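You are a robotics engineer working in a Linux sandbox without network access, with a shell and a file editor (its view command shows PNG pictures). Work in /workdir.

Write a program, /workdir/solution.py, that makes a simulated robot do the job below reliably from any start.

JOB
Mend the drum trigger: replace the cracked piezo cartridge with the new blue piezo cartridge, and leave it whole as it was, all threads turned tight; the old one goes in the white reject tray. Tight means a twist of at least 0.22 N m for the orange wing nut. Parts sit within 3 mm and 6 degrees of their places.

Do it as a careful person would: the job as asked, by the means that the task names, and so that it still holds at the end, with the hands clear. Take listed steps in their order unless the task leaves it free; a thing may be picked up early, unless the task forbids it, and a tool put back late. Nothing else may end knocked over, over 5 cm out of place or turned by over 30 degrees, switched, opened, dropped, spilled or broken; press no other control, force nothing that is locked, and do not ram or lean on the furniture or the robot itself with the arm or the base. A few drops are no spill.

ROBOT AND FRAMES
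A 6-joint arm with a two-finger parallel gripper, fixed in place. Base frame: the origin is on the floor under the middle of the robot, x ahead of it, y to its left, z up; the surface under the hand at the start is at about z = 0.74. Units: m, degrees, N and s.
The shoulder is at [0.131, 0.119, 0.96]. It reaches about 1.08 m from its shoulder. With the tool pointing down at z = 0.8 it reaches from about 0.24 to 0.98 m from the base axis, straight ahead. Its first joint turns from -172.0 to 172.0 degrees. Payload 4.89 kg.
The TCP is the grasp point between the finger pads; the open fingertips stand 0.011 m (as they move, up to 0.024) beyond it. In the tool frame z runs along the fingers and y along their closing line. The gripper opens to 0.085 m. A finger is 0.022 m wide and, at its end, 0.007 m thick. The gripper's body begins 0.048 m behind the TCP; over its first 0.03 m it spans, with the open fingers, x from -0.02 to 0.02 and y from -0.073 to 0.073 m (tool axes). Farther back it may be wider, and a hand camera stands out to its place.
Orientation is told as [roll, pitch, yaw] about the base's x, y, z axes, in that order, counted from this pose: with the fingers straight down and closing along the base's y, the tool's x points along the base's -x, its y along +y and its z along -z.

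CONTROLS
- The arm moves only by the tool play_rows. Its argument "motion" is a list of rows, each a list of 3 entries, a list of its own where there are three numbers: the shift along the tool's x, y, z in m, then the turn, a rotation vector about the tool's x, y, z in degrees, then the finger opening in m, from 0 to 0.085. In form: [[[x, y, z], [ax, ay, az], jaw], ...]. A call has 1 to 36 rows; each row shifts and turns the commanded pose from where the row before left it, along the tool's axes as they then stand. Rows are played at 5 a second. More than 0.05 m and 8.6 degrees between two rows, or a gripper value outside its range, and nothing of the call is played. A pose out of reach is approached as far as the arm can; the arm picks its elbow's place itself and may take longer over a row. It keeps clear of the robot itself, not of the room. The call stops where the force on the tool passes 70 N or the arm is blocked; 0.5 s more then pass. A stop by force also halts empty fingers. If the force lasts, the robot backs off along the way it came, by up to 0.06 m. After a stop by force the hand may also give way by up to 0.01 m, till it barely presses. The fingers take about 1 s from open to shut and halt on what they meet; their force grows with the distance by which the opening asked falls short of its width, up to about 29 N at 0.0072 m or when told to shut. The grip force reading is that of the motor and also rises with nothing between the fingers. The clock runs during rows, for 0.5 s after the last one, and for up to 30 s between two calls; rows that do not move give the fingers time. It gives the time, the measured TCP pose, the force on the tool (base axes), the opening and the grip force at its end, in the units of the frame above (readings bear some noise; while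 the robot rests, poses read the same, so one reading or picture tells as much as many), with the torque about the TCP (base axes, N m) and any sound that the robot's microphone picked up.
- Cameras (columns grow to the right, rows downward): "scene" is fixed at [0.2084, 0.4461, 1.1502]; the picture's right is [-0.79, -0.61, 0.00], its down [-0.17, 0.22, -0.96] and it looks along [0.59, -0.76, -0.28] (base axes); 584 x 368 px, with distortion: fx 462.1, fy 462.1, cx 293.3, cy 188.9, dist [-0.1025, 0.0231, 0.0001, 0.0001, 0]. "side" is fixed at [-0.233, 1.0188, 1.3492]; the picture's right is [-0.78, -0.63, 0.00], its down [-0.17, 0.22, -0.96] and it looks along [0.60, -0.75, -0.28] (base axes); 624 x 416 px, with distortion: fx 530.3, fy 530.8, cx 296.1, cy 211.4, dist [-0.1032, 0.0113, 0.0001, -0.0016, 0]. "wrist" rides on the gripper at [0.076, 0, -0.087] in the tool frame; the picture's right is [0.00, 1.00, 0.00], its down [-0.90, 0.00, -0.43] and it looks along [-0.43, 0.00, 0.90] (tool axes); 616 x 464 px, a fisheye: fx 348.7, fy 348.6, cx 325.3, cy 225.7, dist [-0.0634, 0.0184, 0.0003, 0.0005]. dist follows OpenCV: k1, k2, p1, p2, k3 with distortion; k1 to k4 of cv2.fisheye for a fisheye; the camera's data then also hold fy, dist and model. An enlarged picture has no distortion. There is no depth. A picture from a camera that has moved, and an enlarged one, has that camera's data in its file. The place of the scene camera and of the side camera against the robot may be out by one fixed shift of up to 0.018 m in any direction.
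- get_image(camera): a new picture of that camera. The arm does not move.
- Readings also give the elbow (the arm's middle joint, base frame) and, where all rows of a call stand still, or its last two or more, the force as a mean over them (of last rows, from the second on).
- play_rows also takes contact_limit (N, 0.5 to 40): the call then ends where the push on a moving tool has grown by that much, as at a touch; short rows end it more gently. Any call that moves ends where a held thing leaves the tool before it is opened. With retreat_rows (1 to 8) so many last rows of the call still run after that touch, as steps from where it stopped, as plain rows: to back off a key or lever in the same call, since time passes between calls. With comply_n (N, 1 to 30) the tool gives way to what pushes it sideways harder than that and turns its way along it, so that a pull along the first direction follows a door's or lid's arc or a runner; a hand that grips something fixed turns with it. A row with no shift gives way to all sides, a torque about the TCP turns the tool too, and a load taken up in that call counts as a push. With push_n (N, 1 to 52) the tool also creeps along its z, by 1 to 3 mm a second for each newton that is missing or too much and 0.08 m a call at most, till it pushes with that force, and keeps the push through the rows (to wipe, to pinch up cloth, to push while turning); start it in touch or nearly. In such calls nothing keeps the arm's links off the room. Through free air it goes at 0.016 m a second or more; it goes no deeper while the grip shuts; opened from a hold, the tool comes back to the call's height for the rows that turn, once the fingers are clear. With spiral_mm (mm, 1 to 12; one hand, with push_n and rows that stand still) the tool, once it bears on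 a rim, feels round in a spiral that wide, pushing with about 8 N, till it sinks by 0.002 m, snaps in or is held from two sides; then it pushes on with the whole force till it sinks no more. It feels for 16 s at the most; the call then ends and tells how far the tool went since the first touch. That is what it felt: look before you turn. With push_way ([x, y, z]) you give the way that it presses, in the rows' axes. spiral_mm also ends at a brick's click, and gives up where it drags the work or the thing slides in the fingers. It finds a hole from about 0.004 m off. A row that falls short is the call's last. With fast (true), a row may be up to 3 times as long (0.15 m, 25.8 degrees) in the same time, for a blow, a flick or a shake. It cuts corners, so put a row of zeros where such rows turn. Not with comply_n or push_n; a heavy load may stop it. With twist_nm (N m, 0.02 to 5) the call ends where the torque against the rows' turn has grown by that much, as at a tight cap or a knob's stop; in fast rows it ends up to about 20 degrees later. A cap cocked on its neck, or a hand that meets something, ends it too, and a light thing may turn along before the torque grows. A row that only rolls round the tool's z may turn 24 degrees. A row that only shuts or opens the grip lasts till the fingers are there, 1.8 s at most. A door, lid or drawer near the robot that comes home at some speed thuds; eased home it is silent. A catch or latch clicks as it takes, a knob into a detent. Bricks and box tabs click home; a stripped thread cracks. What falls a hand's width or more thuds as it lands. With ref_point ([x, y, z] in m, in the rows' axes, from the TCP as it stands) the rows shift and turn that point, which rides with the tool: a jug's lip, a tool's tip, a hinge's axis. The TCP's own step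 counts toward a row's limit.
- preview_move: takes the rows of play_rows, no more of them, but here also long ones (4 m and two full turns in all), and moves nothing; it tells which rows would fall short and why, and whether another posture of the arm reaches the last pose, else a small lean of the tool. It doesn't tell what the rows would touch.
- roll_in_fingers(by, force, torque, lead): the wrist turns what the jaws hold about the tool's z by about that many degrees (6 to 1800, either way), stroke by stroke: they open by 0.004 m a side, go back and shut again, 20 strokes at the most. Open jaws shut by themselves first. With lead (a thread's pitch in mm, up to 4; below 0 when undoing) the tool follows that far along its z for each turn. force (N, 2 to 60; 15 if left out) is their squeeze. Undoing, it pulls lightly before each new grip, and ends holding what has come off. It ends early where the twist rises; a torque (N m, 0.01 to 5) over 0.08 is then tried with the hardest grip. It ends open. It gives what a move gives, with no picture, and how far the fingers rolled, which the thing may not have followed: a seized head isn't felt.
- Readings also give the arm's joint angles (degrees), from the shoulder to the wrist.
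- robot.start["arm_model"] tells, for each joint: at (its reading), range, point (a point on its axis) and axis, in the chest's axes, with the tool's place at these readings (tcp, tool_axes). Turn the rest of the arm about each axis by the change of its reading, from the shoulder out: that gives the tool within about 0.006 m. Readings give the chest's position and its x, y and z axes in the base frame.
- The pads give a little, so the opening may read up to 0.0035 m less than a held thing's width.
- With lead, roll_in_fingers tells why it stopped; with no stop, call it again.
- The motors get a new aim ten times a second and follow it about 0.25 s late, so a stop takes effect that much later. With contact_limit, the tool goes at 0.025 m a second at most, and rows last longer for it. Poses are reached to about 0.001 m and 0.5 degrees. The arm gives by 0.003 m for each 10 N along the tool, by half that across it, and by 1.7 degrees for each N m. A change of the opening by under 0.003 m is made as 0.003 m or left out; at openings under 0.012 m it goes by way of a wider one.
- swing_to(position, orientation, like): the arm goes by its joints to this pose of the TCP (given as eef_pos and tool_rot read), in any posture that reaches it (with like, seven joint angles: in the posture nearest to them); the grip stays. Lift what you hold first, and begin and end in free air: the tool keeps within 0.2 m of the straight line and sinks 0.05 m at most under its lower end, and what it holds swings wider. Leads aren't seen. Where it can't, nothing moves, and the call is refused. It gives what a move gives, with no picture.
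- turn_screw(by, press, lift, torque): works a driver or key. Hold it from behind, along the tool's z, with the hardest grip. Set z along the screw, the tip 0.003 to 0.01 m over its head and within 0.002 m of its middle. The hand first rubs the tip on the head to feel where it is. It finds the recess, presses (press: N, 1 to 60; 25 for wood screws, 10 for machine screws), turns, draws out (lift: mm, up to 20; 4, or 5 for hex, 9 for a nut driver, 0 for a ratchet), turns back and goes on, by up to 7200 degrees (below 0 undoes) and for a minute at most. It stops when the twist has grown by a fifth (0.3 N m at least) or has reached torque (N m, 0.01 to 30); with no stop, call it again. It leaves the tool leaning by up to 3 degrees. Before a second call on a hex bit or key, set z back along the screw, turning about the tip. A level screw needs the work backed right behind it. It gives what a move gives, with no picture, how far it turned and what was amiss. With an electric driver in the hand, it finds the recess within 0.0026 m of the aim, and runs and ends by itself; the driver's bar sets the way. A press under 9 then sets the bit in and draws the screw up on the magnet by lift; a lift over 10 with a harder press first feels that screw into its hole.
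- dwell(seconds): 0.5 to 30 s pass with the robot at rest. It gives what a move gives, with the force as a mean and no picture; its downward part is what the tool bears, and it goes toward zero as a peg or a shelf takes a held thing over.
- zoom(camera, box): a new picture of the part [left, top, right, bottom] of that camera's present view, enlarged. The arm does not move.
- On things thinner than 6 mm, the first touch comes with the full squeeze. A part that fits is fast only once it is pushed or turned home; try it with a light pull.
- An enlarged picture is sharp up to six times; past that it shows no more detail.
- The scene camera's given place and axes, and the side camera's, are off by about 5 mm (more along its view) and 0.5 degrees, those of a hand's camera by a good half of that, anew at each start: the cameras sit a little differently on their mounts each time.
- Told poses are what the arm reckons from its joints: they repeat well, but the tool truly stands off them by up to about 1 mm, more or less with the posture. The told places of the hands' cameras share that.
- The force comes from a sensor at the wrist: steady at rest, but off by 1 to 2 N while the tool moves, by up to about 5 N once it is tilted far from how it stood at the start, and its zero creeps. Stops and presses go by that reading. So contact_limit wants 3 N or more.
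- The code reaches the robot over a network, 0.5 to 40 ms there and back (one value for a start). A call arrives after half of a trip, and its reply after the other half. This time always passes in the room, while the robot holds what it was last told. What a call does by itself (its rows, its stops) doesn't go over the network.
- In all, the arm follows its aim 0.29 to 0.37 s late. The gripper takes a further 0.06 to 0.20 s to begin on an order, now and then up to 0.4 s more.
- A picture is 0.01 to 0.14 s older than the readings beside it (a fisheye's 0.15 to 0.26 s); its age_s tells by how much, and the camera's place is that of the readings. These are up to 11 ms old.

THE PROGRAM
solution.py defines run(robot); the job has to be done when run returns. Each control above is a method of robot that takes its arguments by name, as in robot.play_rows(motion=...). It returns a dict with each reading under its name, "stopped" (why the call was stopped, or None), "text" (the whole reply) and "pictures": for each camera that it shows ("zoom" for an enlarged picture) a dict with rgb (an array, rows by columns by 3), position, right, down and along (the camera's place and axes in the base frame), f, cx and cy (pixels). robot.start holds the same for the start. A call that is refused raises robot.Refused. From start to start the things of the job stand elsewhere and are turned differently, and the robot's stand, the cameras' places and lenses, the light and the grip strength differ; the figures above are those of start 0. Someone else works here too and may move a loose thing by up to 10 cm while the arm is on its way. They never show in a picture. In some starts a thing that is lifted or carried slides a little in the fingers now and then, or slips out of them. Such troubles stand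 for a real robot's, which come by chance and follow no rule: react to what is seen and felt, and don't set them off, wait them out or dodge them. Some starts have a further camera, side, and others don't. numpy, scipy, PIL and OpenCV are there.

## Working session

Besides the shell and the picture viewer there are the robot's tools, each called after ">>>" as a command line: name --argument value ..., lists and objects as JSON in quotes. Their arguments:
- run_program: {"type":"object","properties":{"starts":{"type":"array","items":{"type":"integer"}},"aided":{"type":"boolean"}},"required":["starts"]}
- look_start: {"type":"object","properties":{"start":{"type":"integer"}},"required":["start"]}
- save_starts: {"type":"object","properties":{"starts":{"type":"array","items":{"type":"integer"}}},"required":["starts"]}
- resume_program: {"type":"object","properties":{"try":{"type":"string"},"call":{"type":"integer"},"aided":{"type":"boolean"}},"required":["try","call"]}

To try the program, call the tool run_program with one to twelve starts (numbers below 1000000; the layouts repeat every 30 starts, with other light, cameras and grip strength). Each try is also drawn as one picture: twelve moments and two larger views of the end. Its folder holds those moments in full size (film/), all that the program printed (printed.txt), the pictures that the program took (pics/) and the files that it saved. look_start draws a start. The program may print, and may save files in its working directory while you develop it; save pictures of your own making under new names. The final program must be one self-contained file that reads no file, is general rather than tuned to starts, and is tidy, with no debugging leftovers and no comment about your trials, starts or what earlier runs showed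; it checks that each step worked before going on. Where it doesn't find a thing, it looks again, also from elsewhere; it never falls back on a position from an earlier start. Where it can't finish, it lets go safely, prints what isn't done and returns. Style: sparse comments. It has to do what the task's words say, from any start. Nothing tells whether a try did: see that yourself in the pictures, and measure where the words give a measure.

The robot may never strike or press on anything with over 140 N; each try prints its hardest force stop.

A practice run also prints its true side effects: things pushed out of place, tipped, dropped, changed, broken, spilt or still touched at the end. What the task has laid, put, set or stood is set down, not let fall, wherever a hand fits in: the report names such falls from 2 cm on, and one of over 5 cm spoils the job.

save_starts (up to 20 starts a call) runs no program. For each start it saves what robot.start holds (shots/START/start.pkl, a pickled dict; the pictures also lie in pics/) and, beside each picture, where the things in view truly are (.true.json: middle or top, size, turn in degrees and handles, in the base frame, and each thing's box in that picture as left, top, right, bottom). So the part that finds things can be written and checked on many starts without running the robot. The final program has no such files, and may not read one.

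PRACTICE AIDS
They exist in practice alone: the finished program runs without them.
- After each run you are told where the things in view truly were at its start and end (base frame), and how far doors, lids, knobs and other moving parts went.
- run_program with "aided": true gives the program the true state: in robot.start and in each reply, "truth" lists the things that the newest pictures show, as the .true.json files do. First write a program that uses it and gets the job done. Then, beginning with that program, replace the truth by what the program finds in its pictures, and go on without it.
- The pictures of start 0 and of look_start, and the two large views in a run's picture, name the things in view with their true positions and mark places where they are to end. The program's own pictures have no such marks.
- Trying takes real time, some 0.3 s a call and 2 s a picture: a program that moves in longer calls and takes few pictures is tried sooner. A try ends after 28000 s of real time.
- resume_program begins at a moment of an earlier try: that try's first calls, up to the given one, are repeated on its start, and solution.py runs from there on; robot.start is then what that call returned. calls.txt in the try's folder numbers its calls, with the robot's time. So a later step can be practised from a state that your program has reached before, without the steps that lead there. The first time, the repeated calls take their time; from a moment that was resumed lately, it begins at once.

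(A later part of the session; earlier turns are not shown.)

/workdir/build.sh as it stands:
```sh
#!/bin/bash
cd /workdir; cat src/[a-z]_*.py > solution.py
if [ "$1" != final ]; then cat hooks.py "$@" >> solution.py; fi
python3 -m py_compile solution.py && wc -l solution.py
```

>>> run_program --starts '[20,21,22,23,24,25,26,27,28,29]'

```text
start 20: the program ran to its end; ended at 1234 s after 790 calls; force stops 0; side effects: none; picture: runs/022_start20/film.png
truly, at the start (base frame, m): blue piezo cartridge middle [0.478, -0.299, 0.755], turned -36.0 degrees; yellow cushion cap middle [0.665, -0.09, 0.784], turned -90.0 degrees; strike plate middle [0.665, -0.09, 0.798], turned -90.0 degrees; black rubber pad middle [0.665, -0.09, 0.809], turned -90.0 degrees; orange wing nut middle [0.665, -0.018, 0.825], turned -90.0 degrees; orange wing nut middle [0.665, -0.162, 0.825], turned -90.0 degrees; cracked piezo cartridge middle [0.665, -0.09, 0.771], turned -90.0 degrees; scrap top [0.695, -0.315, 0.753], turned -90.0 degrees
truly, at the end (base frame, m): blue piezo cartridge middle [0.664, -0.087, 0.771], turned 58.0 degrees; yellow cushion cap middle [0.664, -0.088, 0.784], turned -104.0 degrees; strike plate middle [0.663, -0.087, 0.798], turned -91.0 degrees; black rubber pad middle [0.663, -0.087, 0.809], turned -91.0 degrees; orange wing nut middle [0.665, -0.015, 0.825], turned -8.0 degrees; orange wing nut middle [0.662, -0.159, 0.825], turned 4.0 degrees; cracked piezo cartridge middle [0.695, -0.316, 0.761], turned -89.0 degrees; scrap top [0.695, -0.314, 0.753], turned -90.0 degrees; trigger base middle [0.663, -0.087, 0.791], turned -91.0 degrees; repair board middle [0.635, -0.088, 0.744], turned -90.0 degrees; white reject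 tray middle [0.695, -0.314, 0.76], turned -90.0 degrees; trigger leaflet middle [0.964, -0.086, 0.873], turned -92.0 degrees
Setback in install cushion cap - the cushion cap is not where it was
The first wing nut is tightened to 0.47 N m.
The second wing nut is tightened to 0.52 N m.
The trigger is mended and the cracked cartridge is in the tray.

start 21: the program ran to its end; ended at 1187 s after 754 calls; force stops 0; side effects: none; picture: runs/022_start21/film.png
truly, at the start (base frame, m): blue piezo cartridge middle [0.537, -0.161, 0.757], turned -122.0 degrees; yellow cushion cap middle [0.715, -0.09, 0.784], turned -90.0 degrees; strike plate middle [0.715, -0.09, 0.798], turned -90.0 degrees; black rubber pad middle [0.715, -0.09, 0.809], turned -90.0 degrees; orange wing nut middle [0.715, -0.018, 0.825], turned -90.0 degrees; orange wing nut middle [0.716, -0.162, 0.825], turned -90.0 degrees; cracked piezo cartridge middle [0.715, -0.09, 0.771], turned -90.0 degrees; scrap top [0.745, -0.315, 0.753], turned -90.0 degrees; repair board middle [0.685, -0.09, 0.744], turned -90.0 degrees; trigger base middle [0.715, -0.09, 0.791], turned -90.0 degrees
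truly, at the end (base frame, m): blue piezo cartridge middle [0.713, -0.089, 0.771], turned -123.0 degrees; yellow cushion cap middle [0.713, -0.09, 0.784], turned -91.0 degrees; strike plate middle [0.713, -0.089, 0.798], turned -91.0 degrees; black rubber pad middle [0.713, -0.089, 0.809], turned -91.0 degrees; orange wing nut middle [0.714, -0.017, 0.825], turned 7.0 degrees; orange wing nut middle [0.712, -0.161, 0.825], turned 4.0 degrees; cracked piezo cartridge middle [0.745, -0.316, 0.761], turned -90.0 degrees; scrap top [0.745, -0.314, 0.753], turned -90.0 degrees; trigger base middle [0.713, -0.089, 0.791], turned -91.0 degrees; repair board middle [0.685, -0.089, 0.744], turned -90.0 degrees; white reject tray middle [0.745, -0.314, 0.76], turned -90.0 degrees; trigger leaflet middle [1.052, -0.109, 0.873], turned -92.0 degrees
truly, parts that move: brown carton back bottom flap turns from 90 (shut) to 0 (open) degrees: 0 at the start, 0 to 0 on the way, 0 at the end
The first wing nut is tightened to 0.45 N m.
The second wing nut is tightened to 0.50 N m.
The trigger is mended and the cracked cartridge is in the tray.

start 22: the program ran to its end; ended at 1180 s after 754 calls; force stops 0; side effects: none; picture: runs/022_start22/film.png
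truly, at the start (base frame, m): blue piezo cartridge middle [0.516, -0.147, 0.757], turned 90.0 degrees; yellow cushion cap middle [0.665, 0.01, 0.784], turned -90.0 degrees; strike plate middle [0.665, 0.01, 0.798], turned -90.0 degrees; black rubber pad middle [0.665, 0.01, 0.809], turned -90.0 degrees; orange wing nut middle [0.664, 0.082, 0.825], turned -90.0 degrees; orange wing nut middle [0.666, -0.062, 0.825], turned -90.0 degrees; cracked piezo cartridge middle [0.665, 0.01, 0.771], turned -90.0 degrees; scrap top [0.695, -0.215, 0.753], turned -90.0 degrees; trigger base middle [0.665, 0.01, 0.791], turned -90.0 degrees; repair board middle [0.635, 0.01, 0.744], turned -90.0 degrees
truly, at the end (base frame, m): blue piezo cartridge middle [0.662, 0.011, 0.771], turned 89.0 degrees; yellow cushion cap middle [0.662, 0.011, 0.784], turned -90.0 degrees; strike plate middle [0.663, 0.012, 0.798], turned -92.0 degrees; black rubber pad middle [0.662, 0.011, 0.809], turned -92.0 degrees; orange wing nut middle [0.664, 0.084, 0.825], turned -13.0 degrees; orange wing nut middle [0.66, -0.06, 0.825], turned 4.0 degrees; cracked piezo cartridge middle [0.696, -0.214, 0.761], turned -89.0 degrees; scrap top [0.695, -0.214, 0.753], turned -90.0 degrees; trigger base middle [0.662, 0.012, 0.791], turned -92.0 degrees; repair board middle [0.635, 0.011, 0.744], turned -90.0 degrees; white reject tray middle [0.695, -0.214, 0.76], turned -90.0 degrees; trigger leaflet middle [0.967, -0.012, 0.873], turned -92.0 degrees
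truly, parts that move: brown carton back bottom flap turns from 90 (shut) to 0 (open) degrees: 0 at the start, 0 to 0 on the way, 0 at the end
The first wing nut is tightened to 0.54 N m.
The second wing nut is tightened to 0.46 N m.
The trigger is mended and the cracked cartridge is in the tray.

start 23: the program ran to its end; ended at 1208 s after 785 calls; force stops 0; side effects: none; picture: runs/022_start23/film.png
truly, at the start (base frame, m): blue piezo cartridge middle [0.562, -0.183, 0.757], turned 180.0 degrees; yellow cushion cap middle [0.665, 0.06, 0.784], turned -90.0 degrees; strike plate middle [0.665, 0.06, 0.798], turned -90.0 degrees; black rubber pad middle [0.665, 0.06, 0.809], turned -90.0 degrees; orange wing nut middle [0.664, 0.132, 0.825], turned -90.0 degrees; orange wing nut middle [0.665, -0.012, 0.825], turned -90.0 degrees; cracked piezo cartridge middle [0.665, 0.06, 0.771], turned -90.0 degrees; scrap top [0.695, -0.165, 0.753], turned -90.0 degrees; trigger base middle [0.665, 0.06, 0.791], turned -90.0 degrees; repair board middle [0.635, 0.06, 0.744], turned -90.0 degrees; white reject tray middle [0.695, -0.165, 0.76], turned -90.0 degrees
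truly, at the end (base frame, m): blue piezo cartridge middle [0.664, 0.061, 0.771], turned 178.0 degrees; yellow cushion cap middle [0.663, 0.061, 0.784], turned -90.0 degrees; strike plate middle [0.664, 0.062, 0.798], turned -90.0 degrees; black rubber pad middle [0.664, 0.062, 0.809], turned -91.0 degrees; orange wing nut middle [0.665, 0.134, 0.825], turned -4.0 degrees; orange wing nut middle [0.663, -0.01, 0.825], turned 2.0 degrees; cracked piezo cartridge middle [0.695, -0.166, 0.761], turned -90.0 degrees; scrap top [0.696, -0.164, 0.753], turned -90.0 degrees; trigger base middle [0.664, 0.062, 0.791], turned -91.0 degrees; repair board middle [0.636, 0.061, 0.744], turned -90.0 degrees; white reject tray middle [0.696, -0.164, 0.76], turned -90.0 degrees; trigger leaflet middle [0.958, 0.045, 0.873], turned -86.0 degrees
truly, parts that move: brown carton back bottom flap turns from 90 (shut) to 0 (open) degrees: 0 at the start, 0 to 0 on the way, 0 at the end
Setback in install rubber pad - the fingers met something on their way down
The first wing nut is tightened to 0.38 N m.
The second wing nut is tightened to 0.51 N m.
The trigger is mended and the cracked cartridge is in the tray.

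start 24: the program ran to its end; ended at 1236 s after 770 calls; force stops 0; side effects: none; picture: runs/022_start24/film.png
truly, at the start (base frame, m): blue piezo cartridge middle [0.495, -0.036, 0.757], turned -153.0 degrees; yellow cushion cap middle [0.665, 0.01, 0.784], turned -90.0 degrees; strike plate middle [0.665, 0.01, 0.798], turned -90.0 degrees; black rubber pad middle [0.665, 0.01, 0.809], turned -90.0 degrees; orange wing nut middle [0.665, 0.082, 0.825], turned -90.0 degrees; orange wing nut middle [0.665, -0.062, 0.825], turned -90.0 degrees; cracked piezo cartridge middle [0.665, 0.01, 0.771], turned -90.0 degrees; scrap top [0.695, -0.215, 0.753], turned -90.0 degrees; repair board middle [0.635, 0.01, 0.744], turned -90.0 degrees; trigger base middle [0.665, 0.01, 0.791], turned -90.0 degrees
truly, at the end (base frame, m): blue piezo cartridge middle [0.664, 0.011, 0.771], turned -154.0 degrees; yellow cushion cap middle [0.664, 0.011, 0.784], turned -87.0 degrees; strike plate middle [0.665, 0.011, 0.798], turned -90.0 degrees; black rubber pad middle [0.664, 0.012, 0.809], turned -90.0 degrees; orange wing nut middle [0.665, 0.083, 0.825], turned -5.0 degrees; orange wing nut middle [0.664, -0.061, 0.825], turned 5.0 degrees; cracked piezo cartridge middle [0.695, -0.216, 0.761], turned -89.0 degrees; scrap top [0.696, -0.215, 0.753], turned -90.0 degrees; trigger base middle [0.665, 0.011, 0.791], turned -90.0 degrees; repair board middle [0.636, 0.01, 0.744], turned -90.0 degrees; white reject tray middle [0.696, -0.215, 0.76], turned -90.0 degrees; trigger leaflet middle [1.012, -0.012, 0.873], turned -79.0 degrees
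truly, parts that move: brown carton back bottom flap turns from 90 (shut) to 0 (open) degrees: 0 at the start, 0 to 0 on the way, 0 at the end
The first wing nut is tightened to 0.47 N m.
The second wing nut is tightened to 0.52 N m.
The trigger is mended and the cracked cartridge is in the tray.

start 25: the program ran to its end; ended at 1340 s after 865 calls; force stops 0; side effects: none; picture: runs/022_start25/film.png
truly, at the start (base frame, m): blue piezo cartridge middle [0.512, -0.14, 0.757], turned 3.0 degrees; yellow cushion cap middle [0.665, -0.04, 0.784], turned -90.0 degrees; strike plate middle [0.665, -0.04, 0.798], turned -90.0 degrees; black rubber pad middle [0.665, -0.04, 0.809], turned -90.0 degrees; orange wing nut middle [0.665, 0.032, 0.825], turned -90.0 degrees; orange wing nut middle [0.665, -0.112, 0.825], turned -90.0 degrees; cracked piezo cartridge middle [0.665, -0.04, 0.771], turned -90.0 degrees; scrap top [0.695, -0.265, 0.753], turned -90.0 degrees; trigger base middle [0.665, -0.04, 0.791], turned -90.0 degrees; repair board middle [0.635, -0.04, 0.744], turned -90.0 degrees
truly, at the end (base frame, m): blue piezo cartridge middle [0.664, -0.04, 0.771], turned 2.0 degrees; yellow cushion cap middle [0.664, -0.04, 0.784], turned -92.0 degrees; strike plate middle [0.663, -0.04, 0.798], turned -91.0 degrees; black rubber pad middle [0.664, -0.04, 0.809], turned -91.0 degrees; orange wing nut middle [0.665, 0.032, 0.825], turned -8.0 degrees; orange wing nut middle [0.662, -0.112, 0.825], turned -3.0 degrees; cracked piezo cartridge middle [0.695, -0.266, 0.761], turned -90.0 degrees; scrap top [0.695, -0.265, 0.753], turned -90.0 degrees; trigger base middle [0.664, -0.04, 0.791], turned -91.0 degrees; repair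 board middle [0.635, -0.04, 0.744], turned -90.0 degrees; white reject tray middle [0.695, -0.265, 0.76], turned -90.0 degrees; trigger leaflet middle [0.993, -0.047, 0.873], turned -99.0 degrees
truly, parts that move: brown carton back bottom flap turns from 90 (shut) to 0 (open) degrees: 0 at the start, 0 to 0 on the way, 0 at the end
Setback in install rubber pad - it slipped out of the fingers
The first wing nut is tightened to 0.33 N m.
The second wing nut is tightened to 0.48 N m.
The trigger is mended and the cracked cartridge is in the tray.

start 26: the program ran to its end; ended at 1198 s after 764 calls; force stops 0; side effects: none; picture: runs/022_start26/film.png
truly, at the start (base frame, m): blue piezo cartridge middle [0.606, -0.308, 0.757], turned -179.0 degrees; yellow cushion cap middle [0.765, -0.14, 0.784], turned -90.0 degrees; strike plate middle [0.765, -0.14, 0.798], turned -90.0 degrees; black rubber pad middle [0.765, -0.14, 0.809], turned -90.0 degrees; orange wing nut middle [0.765, -0.068, 0.825], turned -90.0 degrees; orange wing nut middle [0.765, -0.212, 0.825], turned -90.0 degrees; scrap top [0.795, -0.365, 0.753], turned -90.0 degrees
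truly, at the end (base frame, m): blue piezo cartridge middle [0.765, -0.139, 0.771], turned -178.0 degrees; yellow cushion cap middle [0.765, -0.139, 0.784], turned -92.0 degrees; strike plate middle [0.765, -0.138, 0.798], turned -91.0 degrees; black rubber pad middle [0.765, -0.138, 0.809], turned -91.0 degrees; orange wing nut middle [0.766, -0.067, 0.825], turned 1.0 degrees; orange wing nut middle [0.764, -0.211, 0.825], turned 12.0 degrees; cracked piezo cartridge middle [0.795, -0.366, 0.761], turned -90.0 degrees; scrap top [0.796, -0.364, 0.753], turned -90.0 degrees; trigger base middle [0.765, -0.139, 0.791], turned -91.0 degrees; repair board middle [0.736, -0.139, 0.744], turned -90.0 degrees; white reject tray middle [0.796, -0.364, 0.76], turned -90.0 degrees; trigger leaflet middle [1.066, -0.131, 0.873], turned -104.0 degrees
The first wing nut is tightened to 0.37 N m.
The second wing nut is tightened to 0.52 N m.
The trigger is mended and the cracked cartridge is in the tray.

start 27: the program ran to its end; ended at 1262 s after 787 calls; force stops 0; side effects: none; picture: runs/022_start27/film.png
truly, at the start (base frame, m): blue piezo cartridge middle [0.554, -0.263, 0.757], turned 42.0 degrees; yellow cushion cap middle [0.615, -0.04, 0.784], turned -90.0 degrees; strike plate middle [0.615, -0.04, 0.798], turned -90.0 degrees; black rubber pad middle [0.615, -0.04, 0.809], turned -90.0 degrees; orange wing nut middle [0.615, 0.032, 0.825], turned -90.0 degrees; orange wing nut middle [0.616, -0.112, 0.825], turned -90.0 degrees; cracked piezo cartridge middle [0.615, -0.04, 0.771], turned -90.0 degrees; scrap top [0.645, -0.265, 0.753], turned -90.0 degrees; trigger base middle [0.615, -0.04, 0.791], turned -90.0 degrees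; repair board middle [0.585, -0.04, 0.744], turned -90.0 degrees; white reject tray middle [0.645, -0.265, 0.76], turned -90.0 degrees
truly, at the end (base frame, m): blue piezo cartridge middle [0.615, -0.04, 0.771], turned 42.0 degrees; yellow cushion cap middle [0.615, -0.041, 0.784], turned -90.0 degrees; strike plate middle [0.614, -0.04, 0.798], turned -91.0 degrees; black rubber pad middle [0.614, -0.04, 0.809], turned -90.0 degrees; orange wing nut middle [0.615, 0.032, 0.825], turned 6.0 degrees; orange wing nut middle [0.614, -0.112, 0.825], turned 4.0 degrees; cracked piezo cartridge middle [0.645, -0.265, 0.761], turned -90.0 degrees; scrap top [0.645, -0.265, 0.753], turned -90.0 degrees; trigger base middle [0.614, -0.04, 0.791], turned -91.0 degrees; repair board middle [0.585, -0.04, 0.744], turned -90.0 degrees; white reject tray middle [0.645, -0.265, 0.76], turned -90.0 degrees; trigger leaflet middle [0.95, -0.034, 0.873], turned -79.0 degrees
Setback in remove second wing nut - it slipped out of the fingers
Setback in remove strike plate - it slipped out of the fingers
The first wing nut is tightened to 0.45 N m.
The second wing nut is tightened to 0.47 N m.
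The trigger is mended and the cracked cartridge is in the tray.

start 28: the program ran to its end; ended at 1304 s after 831 calls; force stops 0; side effects: none; picture: runs/022_start28/film.png
truly, at the start (base frame, m): blue piezo cartridge middle [0.565, -0.057, 0.757], turned -18.0 degrees; yellow cushion cap middle [0.715, -0.04, 0.784], turned -90.0 degrees; strike plate middle [0.715, -0.04, 0.798], turned -90.0 degrees; black rubber pad middle [0.715, -0.04, 0.809], turned -90.0 degrees; orange wing nut middle [0.715, 0.032, 0.825], turned -90.0 degrees; orange wing nut middle [0.715, -0.112, 0.825], turned -90.0 degrees; cracked piezo cartridge middle [0.715, -0.04, 0.771], turned -90.0 degrees; scrap top [0.745, -0.265, 0.753], turned -90.0 degrees
truly, at the end (base frame, m): blue piezo cartridge middle [0.714, -0.039, 0.771], turned -15.0 degrees; yellow cushion cap middle [0.714, -0.04, 0.784], turned -90.0 degrees; strike plate middle [0.713, -0.039, 0.798], turned -91.0 degrees; black rubber pad middle [0.713, -0.039, 0.809], turned -91.0 degrees; orange wing nut middle [0.714, 0.033, 0.825], turned 7.0 degrees; orange wing nut middle [0.713, -0.111, 0.825], turned 2.0 degrees; cracked piezo cartridge middle [0.745, -0.266, 0.761], turned -90.0 degrees; scrap top [0.745, -0.265, 0.753], turned -90.0 degrees; trigger base middle [0.714, -0.039, 0.791], turned -91.0 degrees; repair board middle [0.685, -0.04, 0.744], turned -90.0 degrees; white reject tray middle [0.745, -0.265, 0.76], turned -90.0 degrees; trigger leaflet middle [1.025, -0.011, 0.873], turned -90.0 degrees
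Setback in install strike plate - the strike plate is not where it was
The first wing nut is tightened to 0.45 N m.
The second wing nut is tightened to 0.46 N m.
The trigger is mended and the cracked cartridge is in the tray.

start 29: the program ran to its end; ended at 1189 s after 767 calls; force stops 0; side effects: none; picture: runs/022_start29/film.png
truly, at the start (base frame, m): blue piezo cartridge middle [0.579, -0.317, 0.757], turned 46.0 degrees; yellow cushion cap middle [0.715, -0.09, 0.784], turned -90.0 degrees; strike plate middle [0.715, -0.09, 0.798], turned -90.0 degrees; black rubber pad middle [0.715, -0.09, 0.809], turned -90.0 degrees; orange wing nut middle [0.715, -0.018, 0.825], turned -90.0 degrees; orange wing nut middle [0.716, -0.162, 0.825], turned -90.0 degrees; cracked piezo cartridge middle [0.715, -0.09, 0.771], turned -90.0 degrees; scrap top [0.745, -0.315, 0.753], turned -90.0 degrees
truly, at the end (base frame, m): blue piezo cartridge middle [0.715, -0.089, 0.771], turned 47.0 degrees; yellow cushion cap middle [0.715, -0.089, 0.784], turned -89.0 degrees; strike plate middle [0.714, -0.088, 0.798], turned -90.0 degrees; black rubber pad middle [0.715, -0.088, 0.809], turned -90.0 degrees; orange wing nut middle [0.715, -0.016, 0.825], turned 9.0 degrees; orange wing nut middle [0.715, -0.16, 0.825], turned 2.0 degrees; cracked piezo cartridge middle [0.745, -0.315, 0.761], turned -89.0 degrees; scrap top [0.746, -0.314, 0.753], turned -90.0 degrees; trigger base middle [0.715, -0.088, 0.791], turned -90.0 degrees; repair board middle [0.686, -0.089, 0.744], turned -90.0 degrees; white reject tray middle [0.746, -0.314, 0.76], turned -90.0 degrees; trigger leaflet middle [1.008, -0.119, 0.873], turned -89.0 degrees
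The first wing nut is tightened to 0.43 N m.
The second wing nut is tightened to 0.54 N m.
The trigger is mended and the cracked cartridge is in the tray.
```

View /workdir/runs/022_start25/film.png

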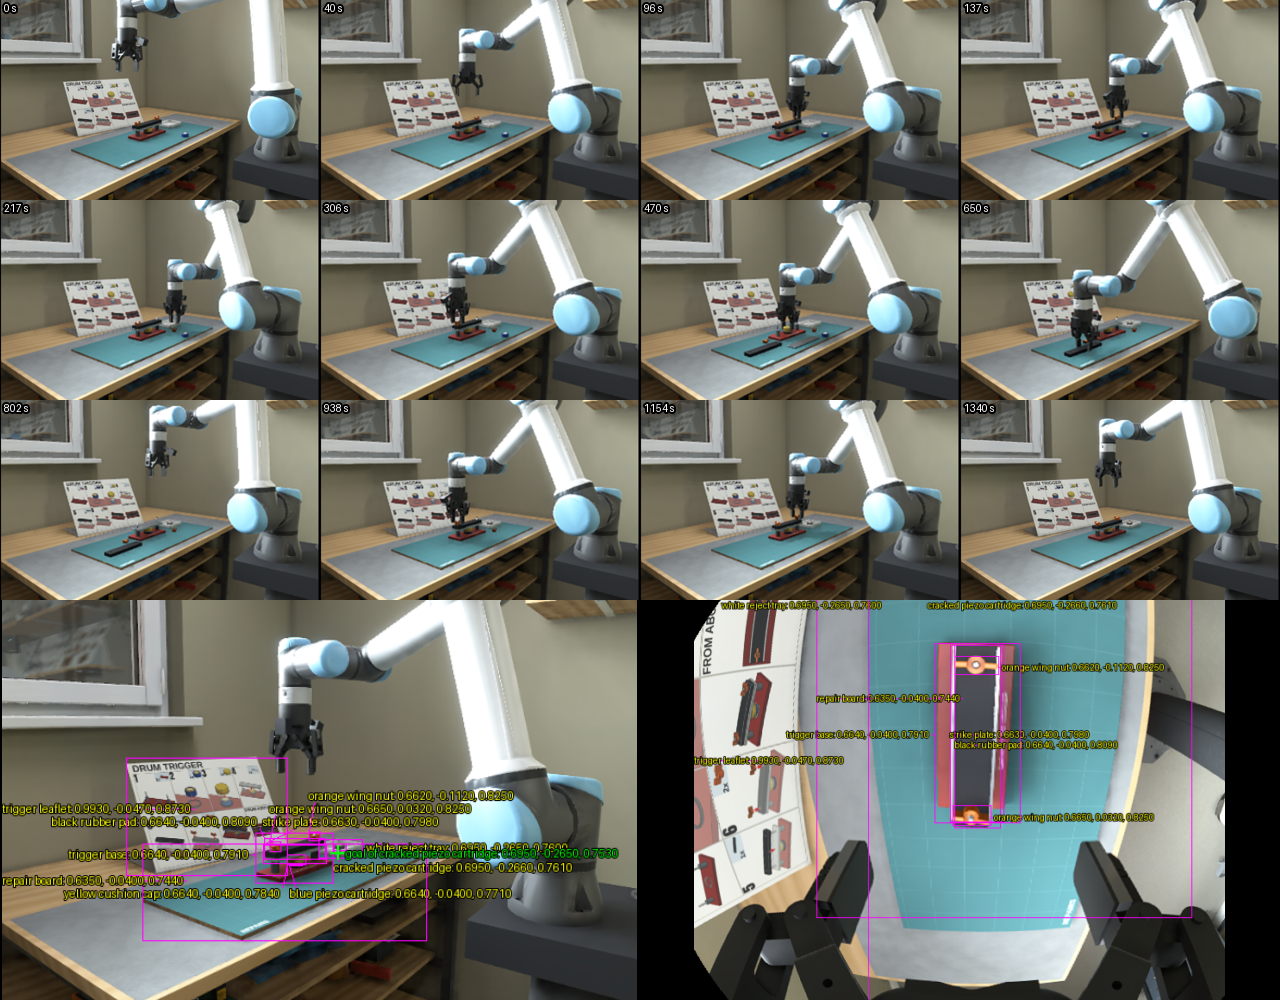

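```bash
cd /workdir && ls runs/022_start23 runs/022_start23/pics | head -20; ls runs/022_start23/pics | wc -l; grep -v 'play_rows$\|zoom$\|dwell$\|get_image$\|preview_move$' runs/022_start23/calls.txt | head; for r in runs/021_start??; do echo $r $(grep -c ' search ' $r/log.txt); done; cat mont.py
```

```text
runs/022_start23:
calls.txt
film
film.png
pics
printed.txt
solution.py

runs/022_start23/pics:
000_scene.json
000_scene.png
000_side.json
000_side.png
000_wrist.json
000_wrist.png
001_wrist.json
001_wrist.png
002_wrist.json
002_wrist.png
004_wrist.json
292
runs/021_start33 6
runs/021_start34 6
runs/021_start41 6
runs/021_start44 6
runs/021_start61 6
runs/021_start62 6
runs/021_start65 6
runs/021_start70 6
runs/021_start74 6
runs/021_start77 6
import sys,cv2,numpy as np
# mont.py out cols cellw files...
out,cols,cw=sys.argv[1],int(sys.argv[2]),int(sys.argv[3]);ims=[]
for f in sys.argv[4:]:
    im=cv2.imread(f);h=int(im.shape[0]*cw/im.shape[1]);im=cv2.resize(im,(cw,h),interpolation=cv2.INTER_AREA)
    p=f.split('/');cv2.putText(im,(p[1][:14]+' ' if len(p)>2 else '')+p[-1][:-4],(4,14),0,0.45,(0,255,255),1);ims.append(im)
rows=[]
for i in range(0,len(ims),cols):
    r=ims[i:i+cols];H=max(a.shape[0] for a in r)
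    r=[np.pad(a,((0,H-a.shape[0]),(0,0),(0,0))) for a in r]+[np.zeros((H,cw,3),np.uint8)]*(cols-len(r));rows.append(np.hstack(r))
cv2.imwrite(out,np.vstack(rows))
```

```bash
cd /workdir && python3 - <<'E'
import glob,json
for s,(a,b) in ((23,(650,740)),(28,(600,770))):
    calls={int(l.split()[0]):l.split() for l in open(f'runs/022_start{s}/calls.txt') if l[0].isdigit()}
    out=[]
    for p in sorted(glob.glob(f'runs/022_start{s}/pics/*.png')):
        n=int(p.split('/')[-1].split('_')[0])
        if n in calls and a<float(calls[n][1])<b: out.append((p,calls[n][1]))
    print(s,[(p.split('/')[-1][:-4],t) for p,t in out]); open(f'v/l{s}.txt','w').write(' '.join(p for p,t in out))
E
python3 mont.py v/m.png 7 250 $(cat v/l23.txt); python3 mont.py v/m2.png 9 200 $(cat v/l28.txt)
```

```text
23 [('409_zoom', '659.8'), ('414_wrist', '667.6'), ('416_zoom', '670.9'), ('417_zoom', '670.9'), ('420_zoom', '675.5'), ('423_zoom', '683.0'), ('428_zoom', '689.8'), ('431_zoom', '693.7'), ('433_zoom', '695.2'), ('441_zoom', '710.8'), ('445_wrist', '715.9'), ('447_zoom', '719.6'), ('448_zoom', '719.6'), ('451_zoom', '727.3'), ('458_wrist', '735.4'), ('461_zoom', '738.4')]
28 [('369_zoom', '604.4'), ('372_zoom', '607.3'), ('378_zoom', '616.1'), ('381_zoom', '623.7'), ('382_zoom', '626.6'), ('388_zoom', '634.7'), ('392_wrist', '641.3'), ('394_zoom', '646.0'), ('395_zoom', '646.1'), ('398_zoom', '655.9'), ('401_zoom', '662.4'), ('408_zoom', '675.2'), ('411_zoom', '678.6'), ('412_zoom', '683.1'), ('417_zoom', '692.2'), ('421_wrist', '697.8'), ('423_zoom', '704.0'), ('424_zoom', '704.0'), ('428_zoom', '710.6'), ('433_wrist', '718.3'), ('435_zoom', '722.4'), ('437_zoom', '723.3'), ('439_zoom', '726.8'), ('441_zoom', '729.3'), ('442_zoom', '730.6'), ('453_wrist', '746.3'), ('455_zoom', '751.8'),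 ('457_zoom', '755.9'), ('459_zoom', '756.0'), ('461_zoom', '761.0'), ('462_zoom', '761.0')]
```

View /workdir/v/m.png

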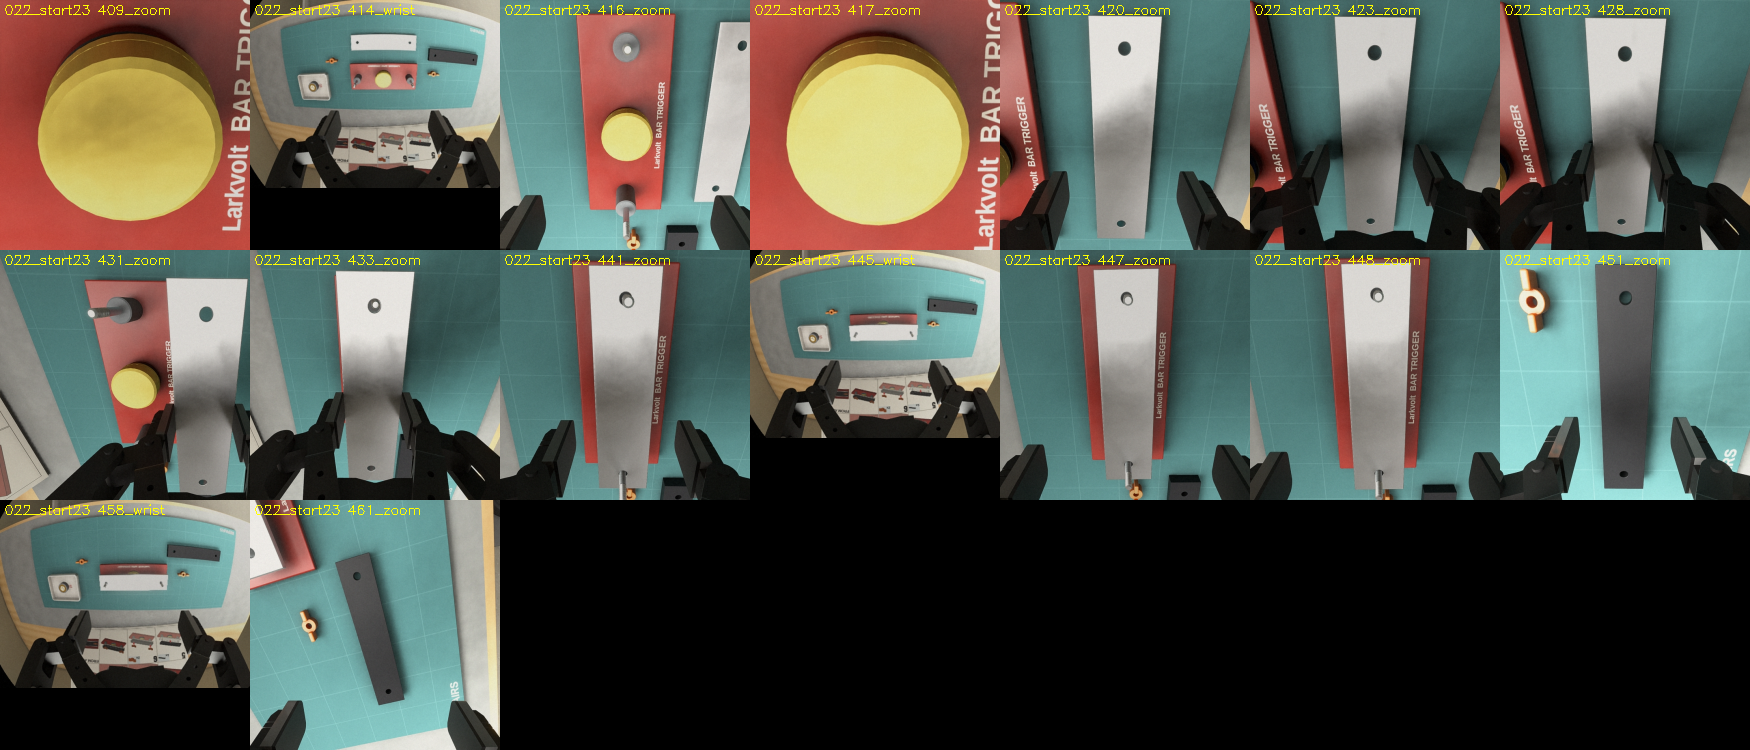

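View /workdir/v/m2.png

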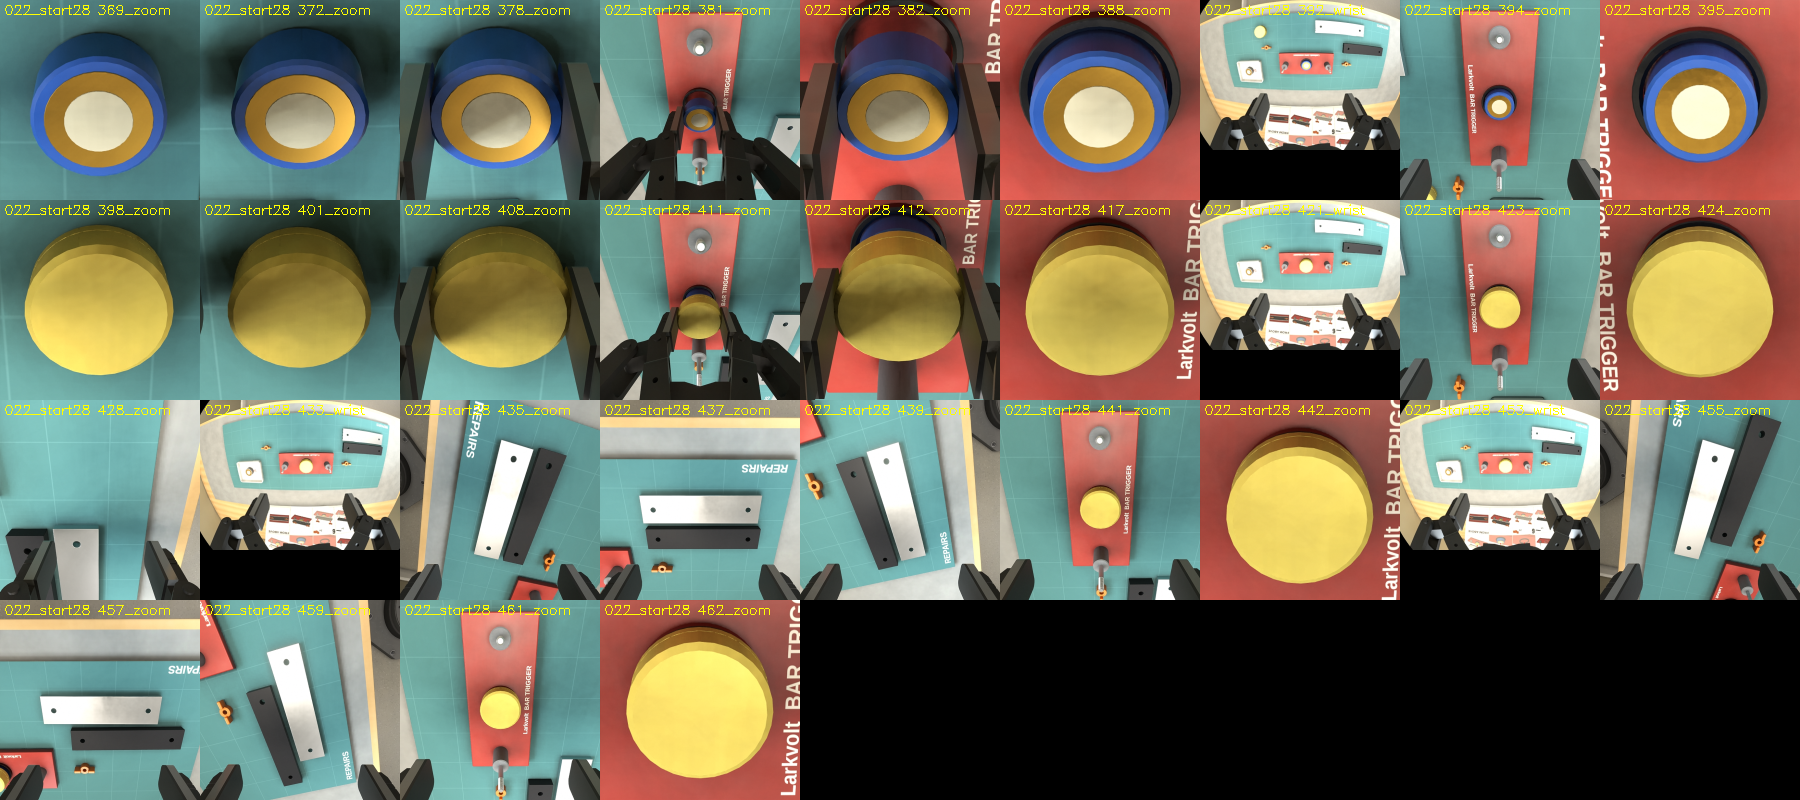

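```bash
cd /workdir; ./build.sh
```

```text
1804 solution.py
```

>>> run_program --starts '[23,25,26,22]'

```text
start 23: the program ran to its end; ended at 1174 s after 776 calls; force stops 0; side effects: none; picture: runs/023_start23/film.png
truly, at the start (base frame, m): blue piezo cartridge middle [0.562, -0.183, 0.757], turned 180.0 degrees; yellow cushion cap middle [0.665, 0.06, 0.784], turned -90.0 degrees; strike plate middle [0.665, 0.06, 0.798], turned -90.0 degrees; black rubber pad middle [0.665, 0.06, 0.809], turned -90.0 degrees; orange wing nut middle [0.664, 0.132, 0.825], turned -90.0 degrees; orange wing nut middle [0.665, -0.012, 0.825], turned -90.0 degrees; cracked piezo cartridge middle [0.665, 0.06, 0.771], turned -90.0 degrees; scrap top [0.695, -0.165, 0.753], turned -90.0 degrees; trigger base middle [0.665, 0.06, 0.791], turned -90.0 degrees; repair board middle [0.635, 0.06, 0.744], turned -90.0 degrees; white reject tray middle [0.695, -0.165, 0.76], turned -90.0 degrees
truly, at the end (base frame, m): blue piezo cartridge middle [0.665, 0.061, 0.771], turned 177.0 degrees; yellow cushion cap middle [0.664, 0.06, 0.784], turned -90.0 degrees; strike plate middle [0.665, 0.061, 0.798], turned -91.0 degrees; black rubber pad middle [0.664, 0.061, 0.809], turned -91.0 degrees; orange wing nut middle [0.666, 0.133, 0.825], turned -11.0 degrees; orange wing nut middle [0.663, -0.011, 0.825], turned -2.0 degrees; cracked piezo cartridge middle [0.695, -0.166, 0.761], turned -90.0 degrees; scrap top [0.696, -0.164, 0.753], turned -90.0 degrees; trigger base middle [0.665, 0.061, 0.791], turned -91.0 degrees; repair board middle [0.636, 0.061, 0.744], turned -90.0 degrees; white reject tray middle [0.696, -0.164, 0.76], turned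 -90.0 degrees; trigger leaflet middle [0.958, 0.045, 0.873], turned -86.0 degrees
truly, parts that move: brown carton back bottom flap turns from 90 (shut) to 0 (open) degrees: 0 at the start, 0 to 0 on the way, 0 at the end
The first wing nut is tightened to 0.45 N m.
The second wing nut is tightened to 0.42 N m.
The trigger is mended and the cracked cartridge is in the tray.

start 25: the program ran to its end; ended at 1192 s after 778 calls; force stops 0; side effects: none; picture: runs/023_start25/film.png
truly, at the start (base frame, m): blue piezo cartridge middle [0.512, -0.14, 0.757], turned 3.0 degrees; yellow cushion cap middle [0.665, -0.04, 0.784], turned -90.0 degrees; strike plate middle [0.665, -0.04, 0.798], turned -90.0 degrees; black rubber pad middle [0.665, -0.04, 0.809], turned -90.0 degrees; orange wing nut middle [0.665, 0.032, 0.825], turned -90.0 degrees; orange wing nut middle [0.665, -0.112, 0.825], turned -90.0 degrees; cracked piezo cartridge middle [0.665, -0.04, 0.771], turned -90.0 degrees; scrap top [0.695, -0.265, 0.753], turned -90.0 degrees; trigger base middle [0.665, -0.04, 0.791], turned -90.0 degrees; repair board middle [0.635, -0.04, 0.744], turned -90.0 degrees
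truly, at the end (base frame, m): blue piezo cartridge middle [0.665, -0.041, 0.771], turned 4.0 degrees; yellow cushion cap middle [0.664, -0.042, 0.784], turned -90.0 degrees; strike plate middle [0.665, -0.04, 0.798], turned -91.0 degrees; black rubber pad middle [0.664, -0.04, 0.809], turned -91.0 degrees; orange wing nut middle [0.665, 0.032, 0.825], turned -11.0 degrees; orange wing nut middle [0.664, -0.112, 0.825], turned 6.0 degrees; cracked piezo cartridge middle [0.695, -0.265, 0.761], turned -89.0 degrees; scrap top [0.695, -0.265, 0.753], turned -90.0 degrees; trigger base middle [0.665, -0.04, 0.791], turned -90.0 degrees; repair board middle [0.635, -0.04, 0.744], turned -90.0 degrees; white reject tray middle [0.695, -0.265, 0.76], turned -90.0 degrees; trigger leaflet middle [0.993, -0.047, 0.873], turned -99.0 degrees
truly, parts that move: brown carton back bottom flap turns from 90 (shut) to 0 (open) degrees: 0 at the start, 0 to 0 on the way, 0 at the end
Setback in install strike plate - the strike plate is not where it was
The first wing nut is tightened to 0.47 N m.
The second wing nut is tightened to 0.50 N m.
The trigger is mended and the cracked cartridge is in the tray.

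start 26: the program ran to its end; ended at 1259 s after 795 calls; force stops 0; side effects: none; picture: runs/023_start26/film.png
truly, at the start (base frame, m): blue piezo cartridge middle [0.606, -0.308, 0.757], turned -179.0 degrees; yellow cushion cap middle [0.765, -0.14, 0.784], turned -90.0 degrees; strike plate middle [0.765, -0.14, 0.798], turned -90.0 degrees; black rubber pad middle [0.765, -0.14, 0.809], turned -90.0 degrees; orange wing nut middle [0.765, -0.068, 0.825], turned -90.0 degrees; orange wing nut middle [0.765, -0.212, 0.825], turned -90.0 degrees; scrap top [0.795, -0.365, 0.753], turned -90.0 degrees
truly, at the end (base frame, m): blue piezo cartridge middle [0.764, -0.137, 0.771], turned -179.0 degrees; yellow cushion cap middle [0.764, -0.138, 0.784], turned -90.0 degrees; strike plate middle [0.764, -0.138, 0.798], turned -90.0 degrees; black rubber pad middle [0.764, -0.138, 0.809], turned -90.0 degrees; orange wing nut middle [0.764, -0.065, 0.825], turned -61.0 degrees; orange wing nut middle [0.765, -0.209, 0.825], turned 8.0 degrees; cracked piezo cartridge middle [0.796, -0.365, 0.761], turned -90.0 degrees; scrap top [0.796, -0.364, 0.753], turned -90.0 degrees; trigger base middle [0.764, -0.137, 0.791], turned -90.0 degrees; repair board middle [0.736, -0.139, 0.744], turned -90.0 degrees; white reject tray middle [0.796, -0.364, 0.76], turned -90.0 degrees; trigger leaflet middle [1.066, -0.131, 0.873], turned -104.0 degrees
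The first wing nut is tightened to 0.62 N m.
The second wing nut is tightened to 0.59 N m.
The trigger is mended and the cracked cartridge is in the tray.

start 22: the program ran to its end; ended at 1179 s after 748 calls; force stops 0; side effects: none; picture: runs/023_start22/film.png
truly, at the start (base frame, m): blue piezo cartridge middle [0.516, -0.147, 0.757], turned 90.0 degrees; yellow cushion cap middle [0.665, 0.01, 0.784], turned -90.0 degrees; strike plate middle [0.665, 0.01, 0.798], turned -90.0 degrees; black rubber pad middle [0.665, 0.01, 0.809], turned -90.0 degrees; orange wing nut middle [0.664, 0.082, 0.825], turned -90.0 degrees; orange wing nut middle [0.666, -0.062, 0.825], turned -90.0 degrees; cracked piezo cartridge middle [0.665, 0.01, 0.771], turned -90.0 degrees; scrap top [0.695, -0.215, 0.753], turned -90.0 degrees; trigger base middle [0.665, 0.01, 0.791], turned -90.0 degrees; repair board middle [0.635, 0.01, 0.744], turned -90.0 degrees
truly, at the end (base frame, m): blue piezo cartridge middle [0.664, 0.011, 0.771], turned 90.0 degrees; yellow cushion cap middle [0.664, 0.011, 0.784], turned -88.0 degrees; strike plate middle [0.664, 0.011, 0.798], turned -90.0 degrees; black rubber pad middle [0.664, 0.012, 0.809], turned -90.0 degrees; orange wing nut middle [0.665, 0.084, 0.825], turned 5.0 degrees; orange wing nut middle [0.664, -0.06, 0.825], turned 2.0 degrees; cracked piezo cartridge middle [0.695, -0.215, 0.761], turned -89.0 degrees; scrap top [0.695, -0.214, 0.753], turned -90.0 degrees; trigger base middle [0.664, 0.012, 0.791], turned -90.0 degrees; repair board middle [0.635, 0.011, 0.744], turned -90.0 degrees; white reject tray middle [0.695, -0.214, 0.76], turned -90.0 degrees; trigger leaflet middle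 [0.967, -0.012, 0.873], turned -92.0 degrees
truly, parts that move: brown carton back bottom flap turns from 90 (shut) to 0 (open) degrees: 0 at the start, 0 to 0 on the way, 0 at the end
The first wing nut is tightened to 0.49 N m.
The second wing nut is tightened to 0.54 N m.
The trigger is mended and the cracked cartridge is in the tray.
```

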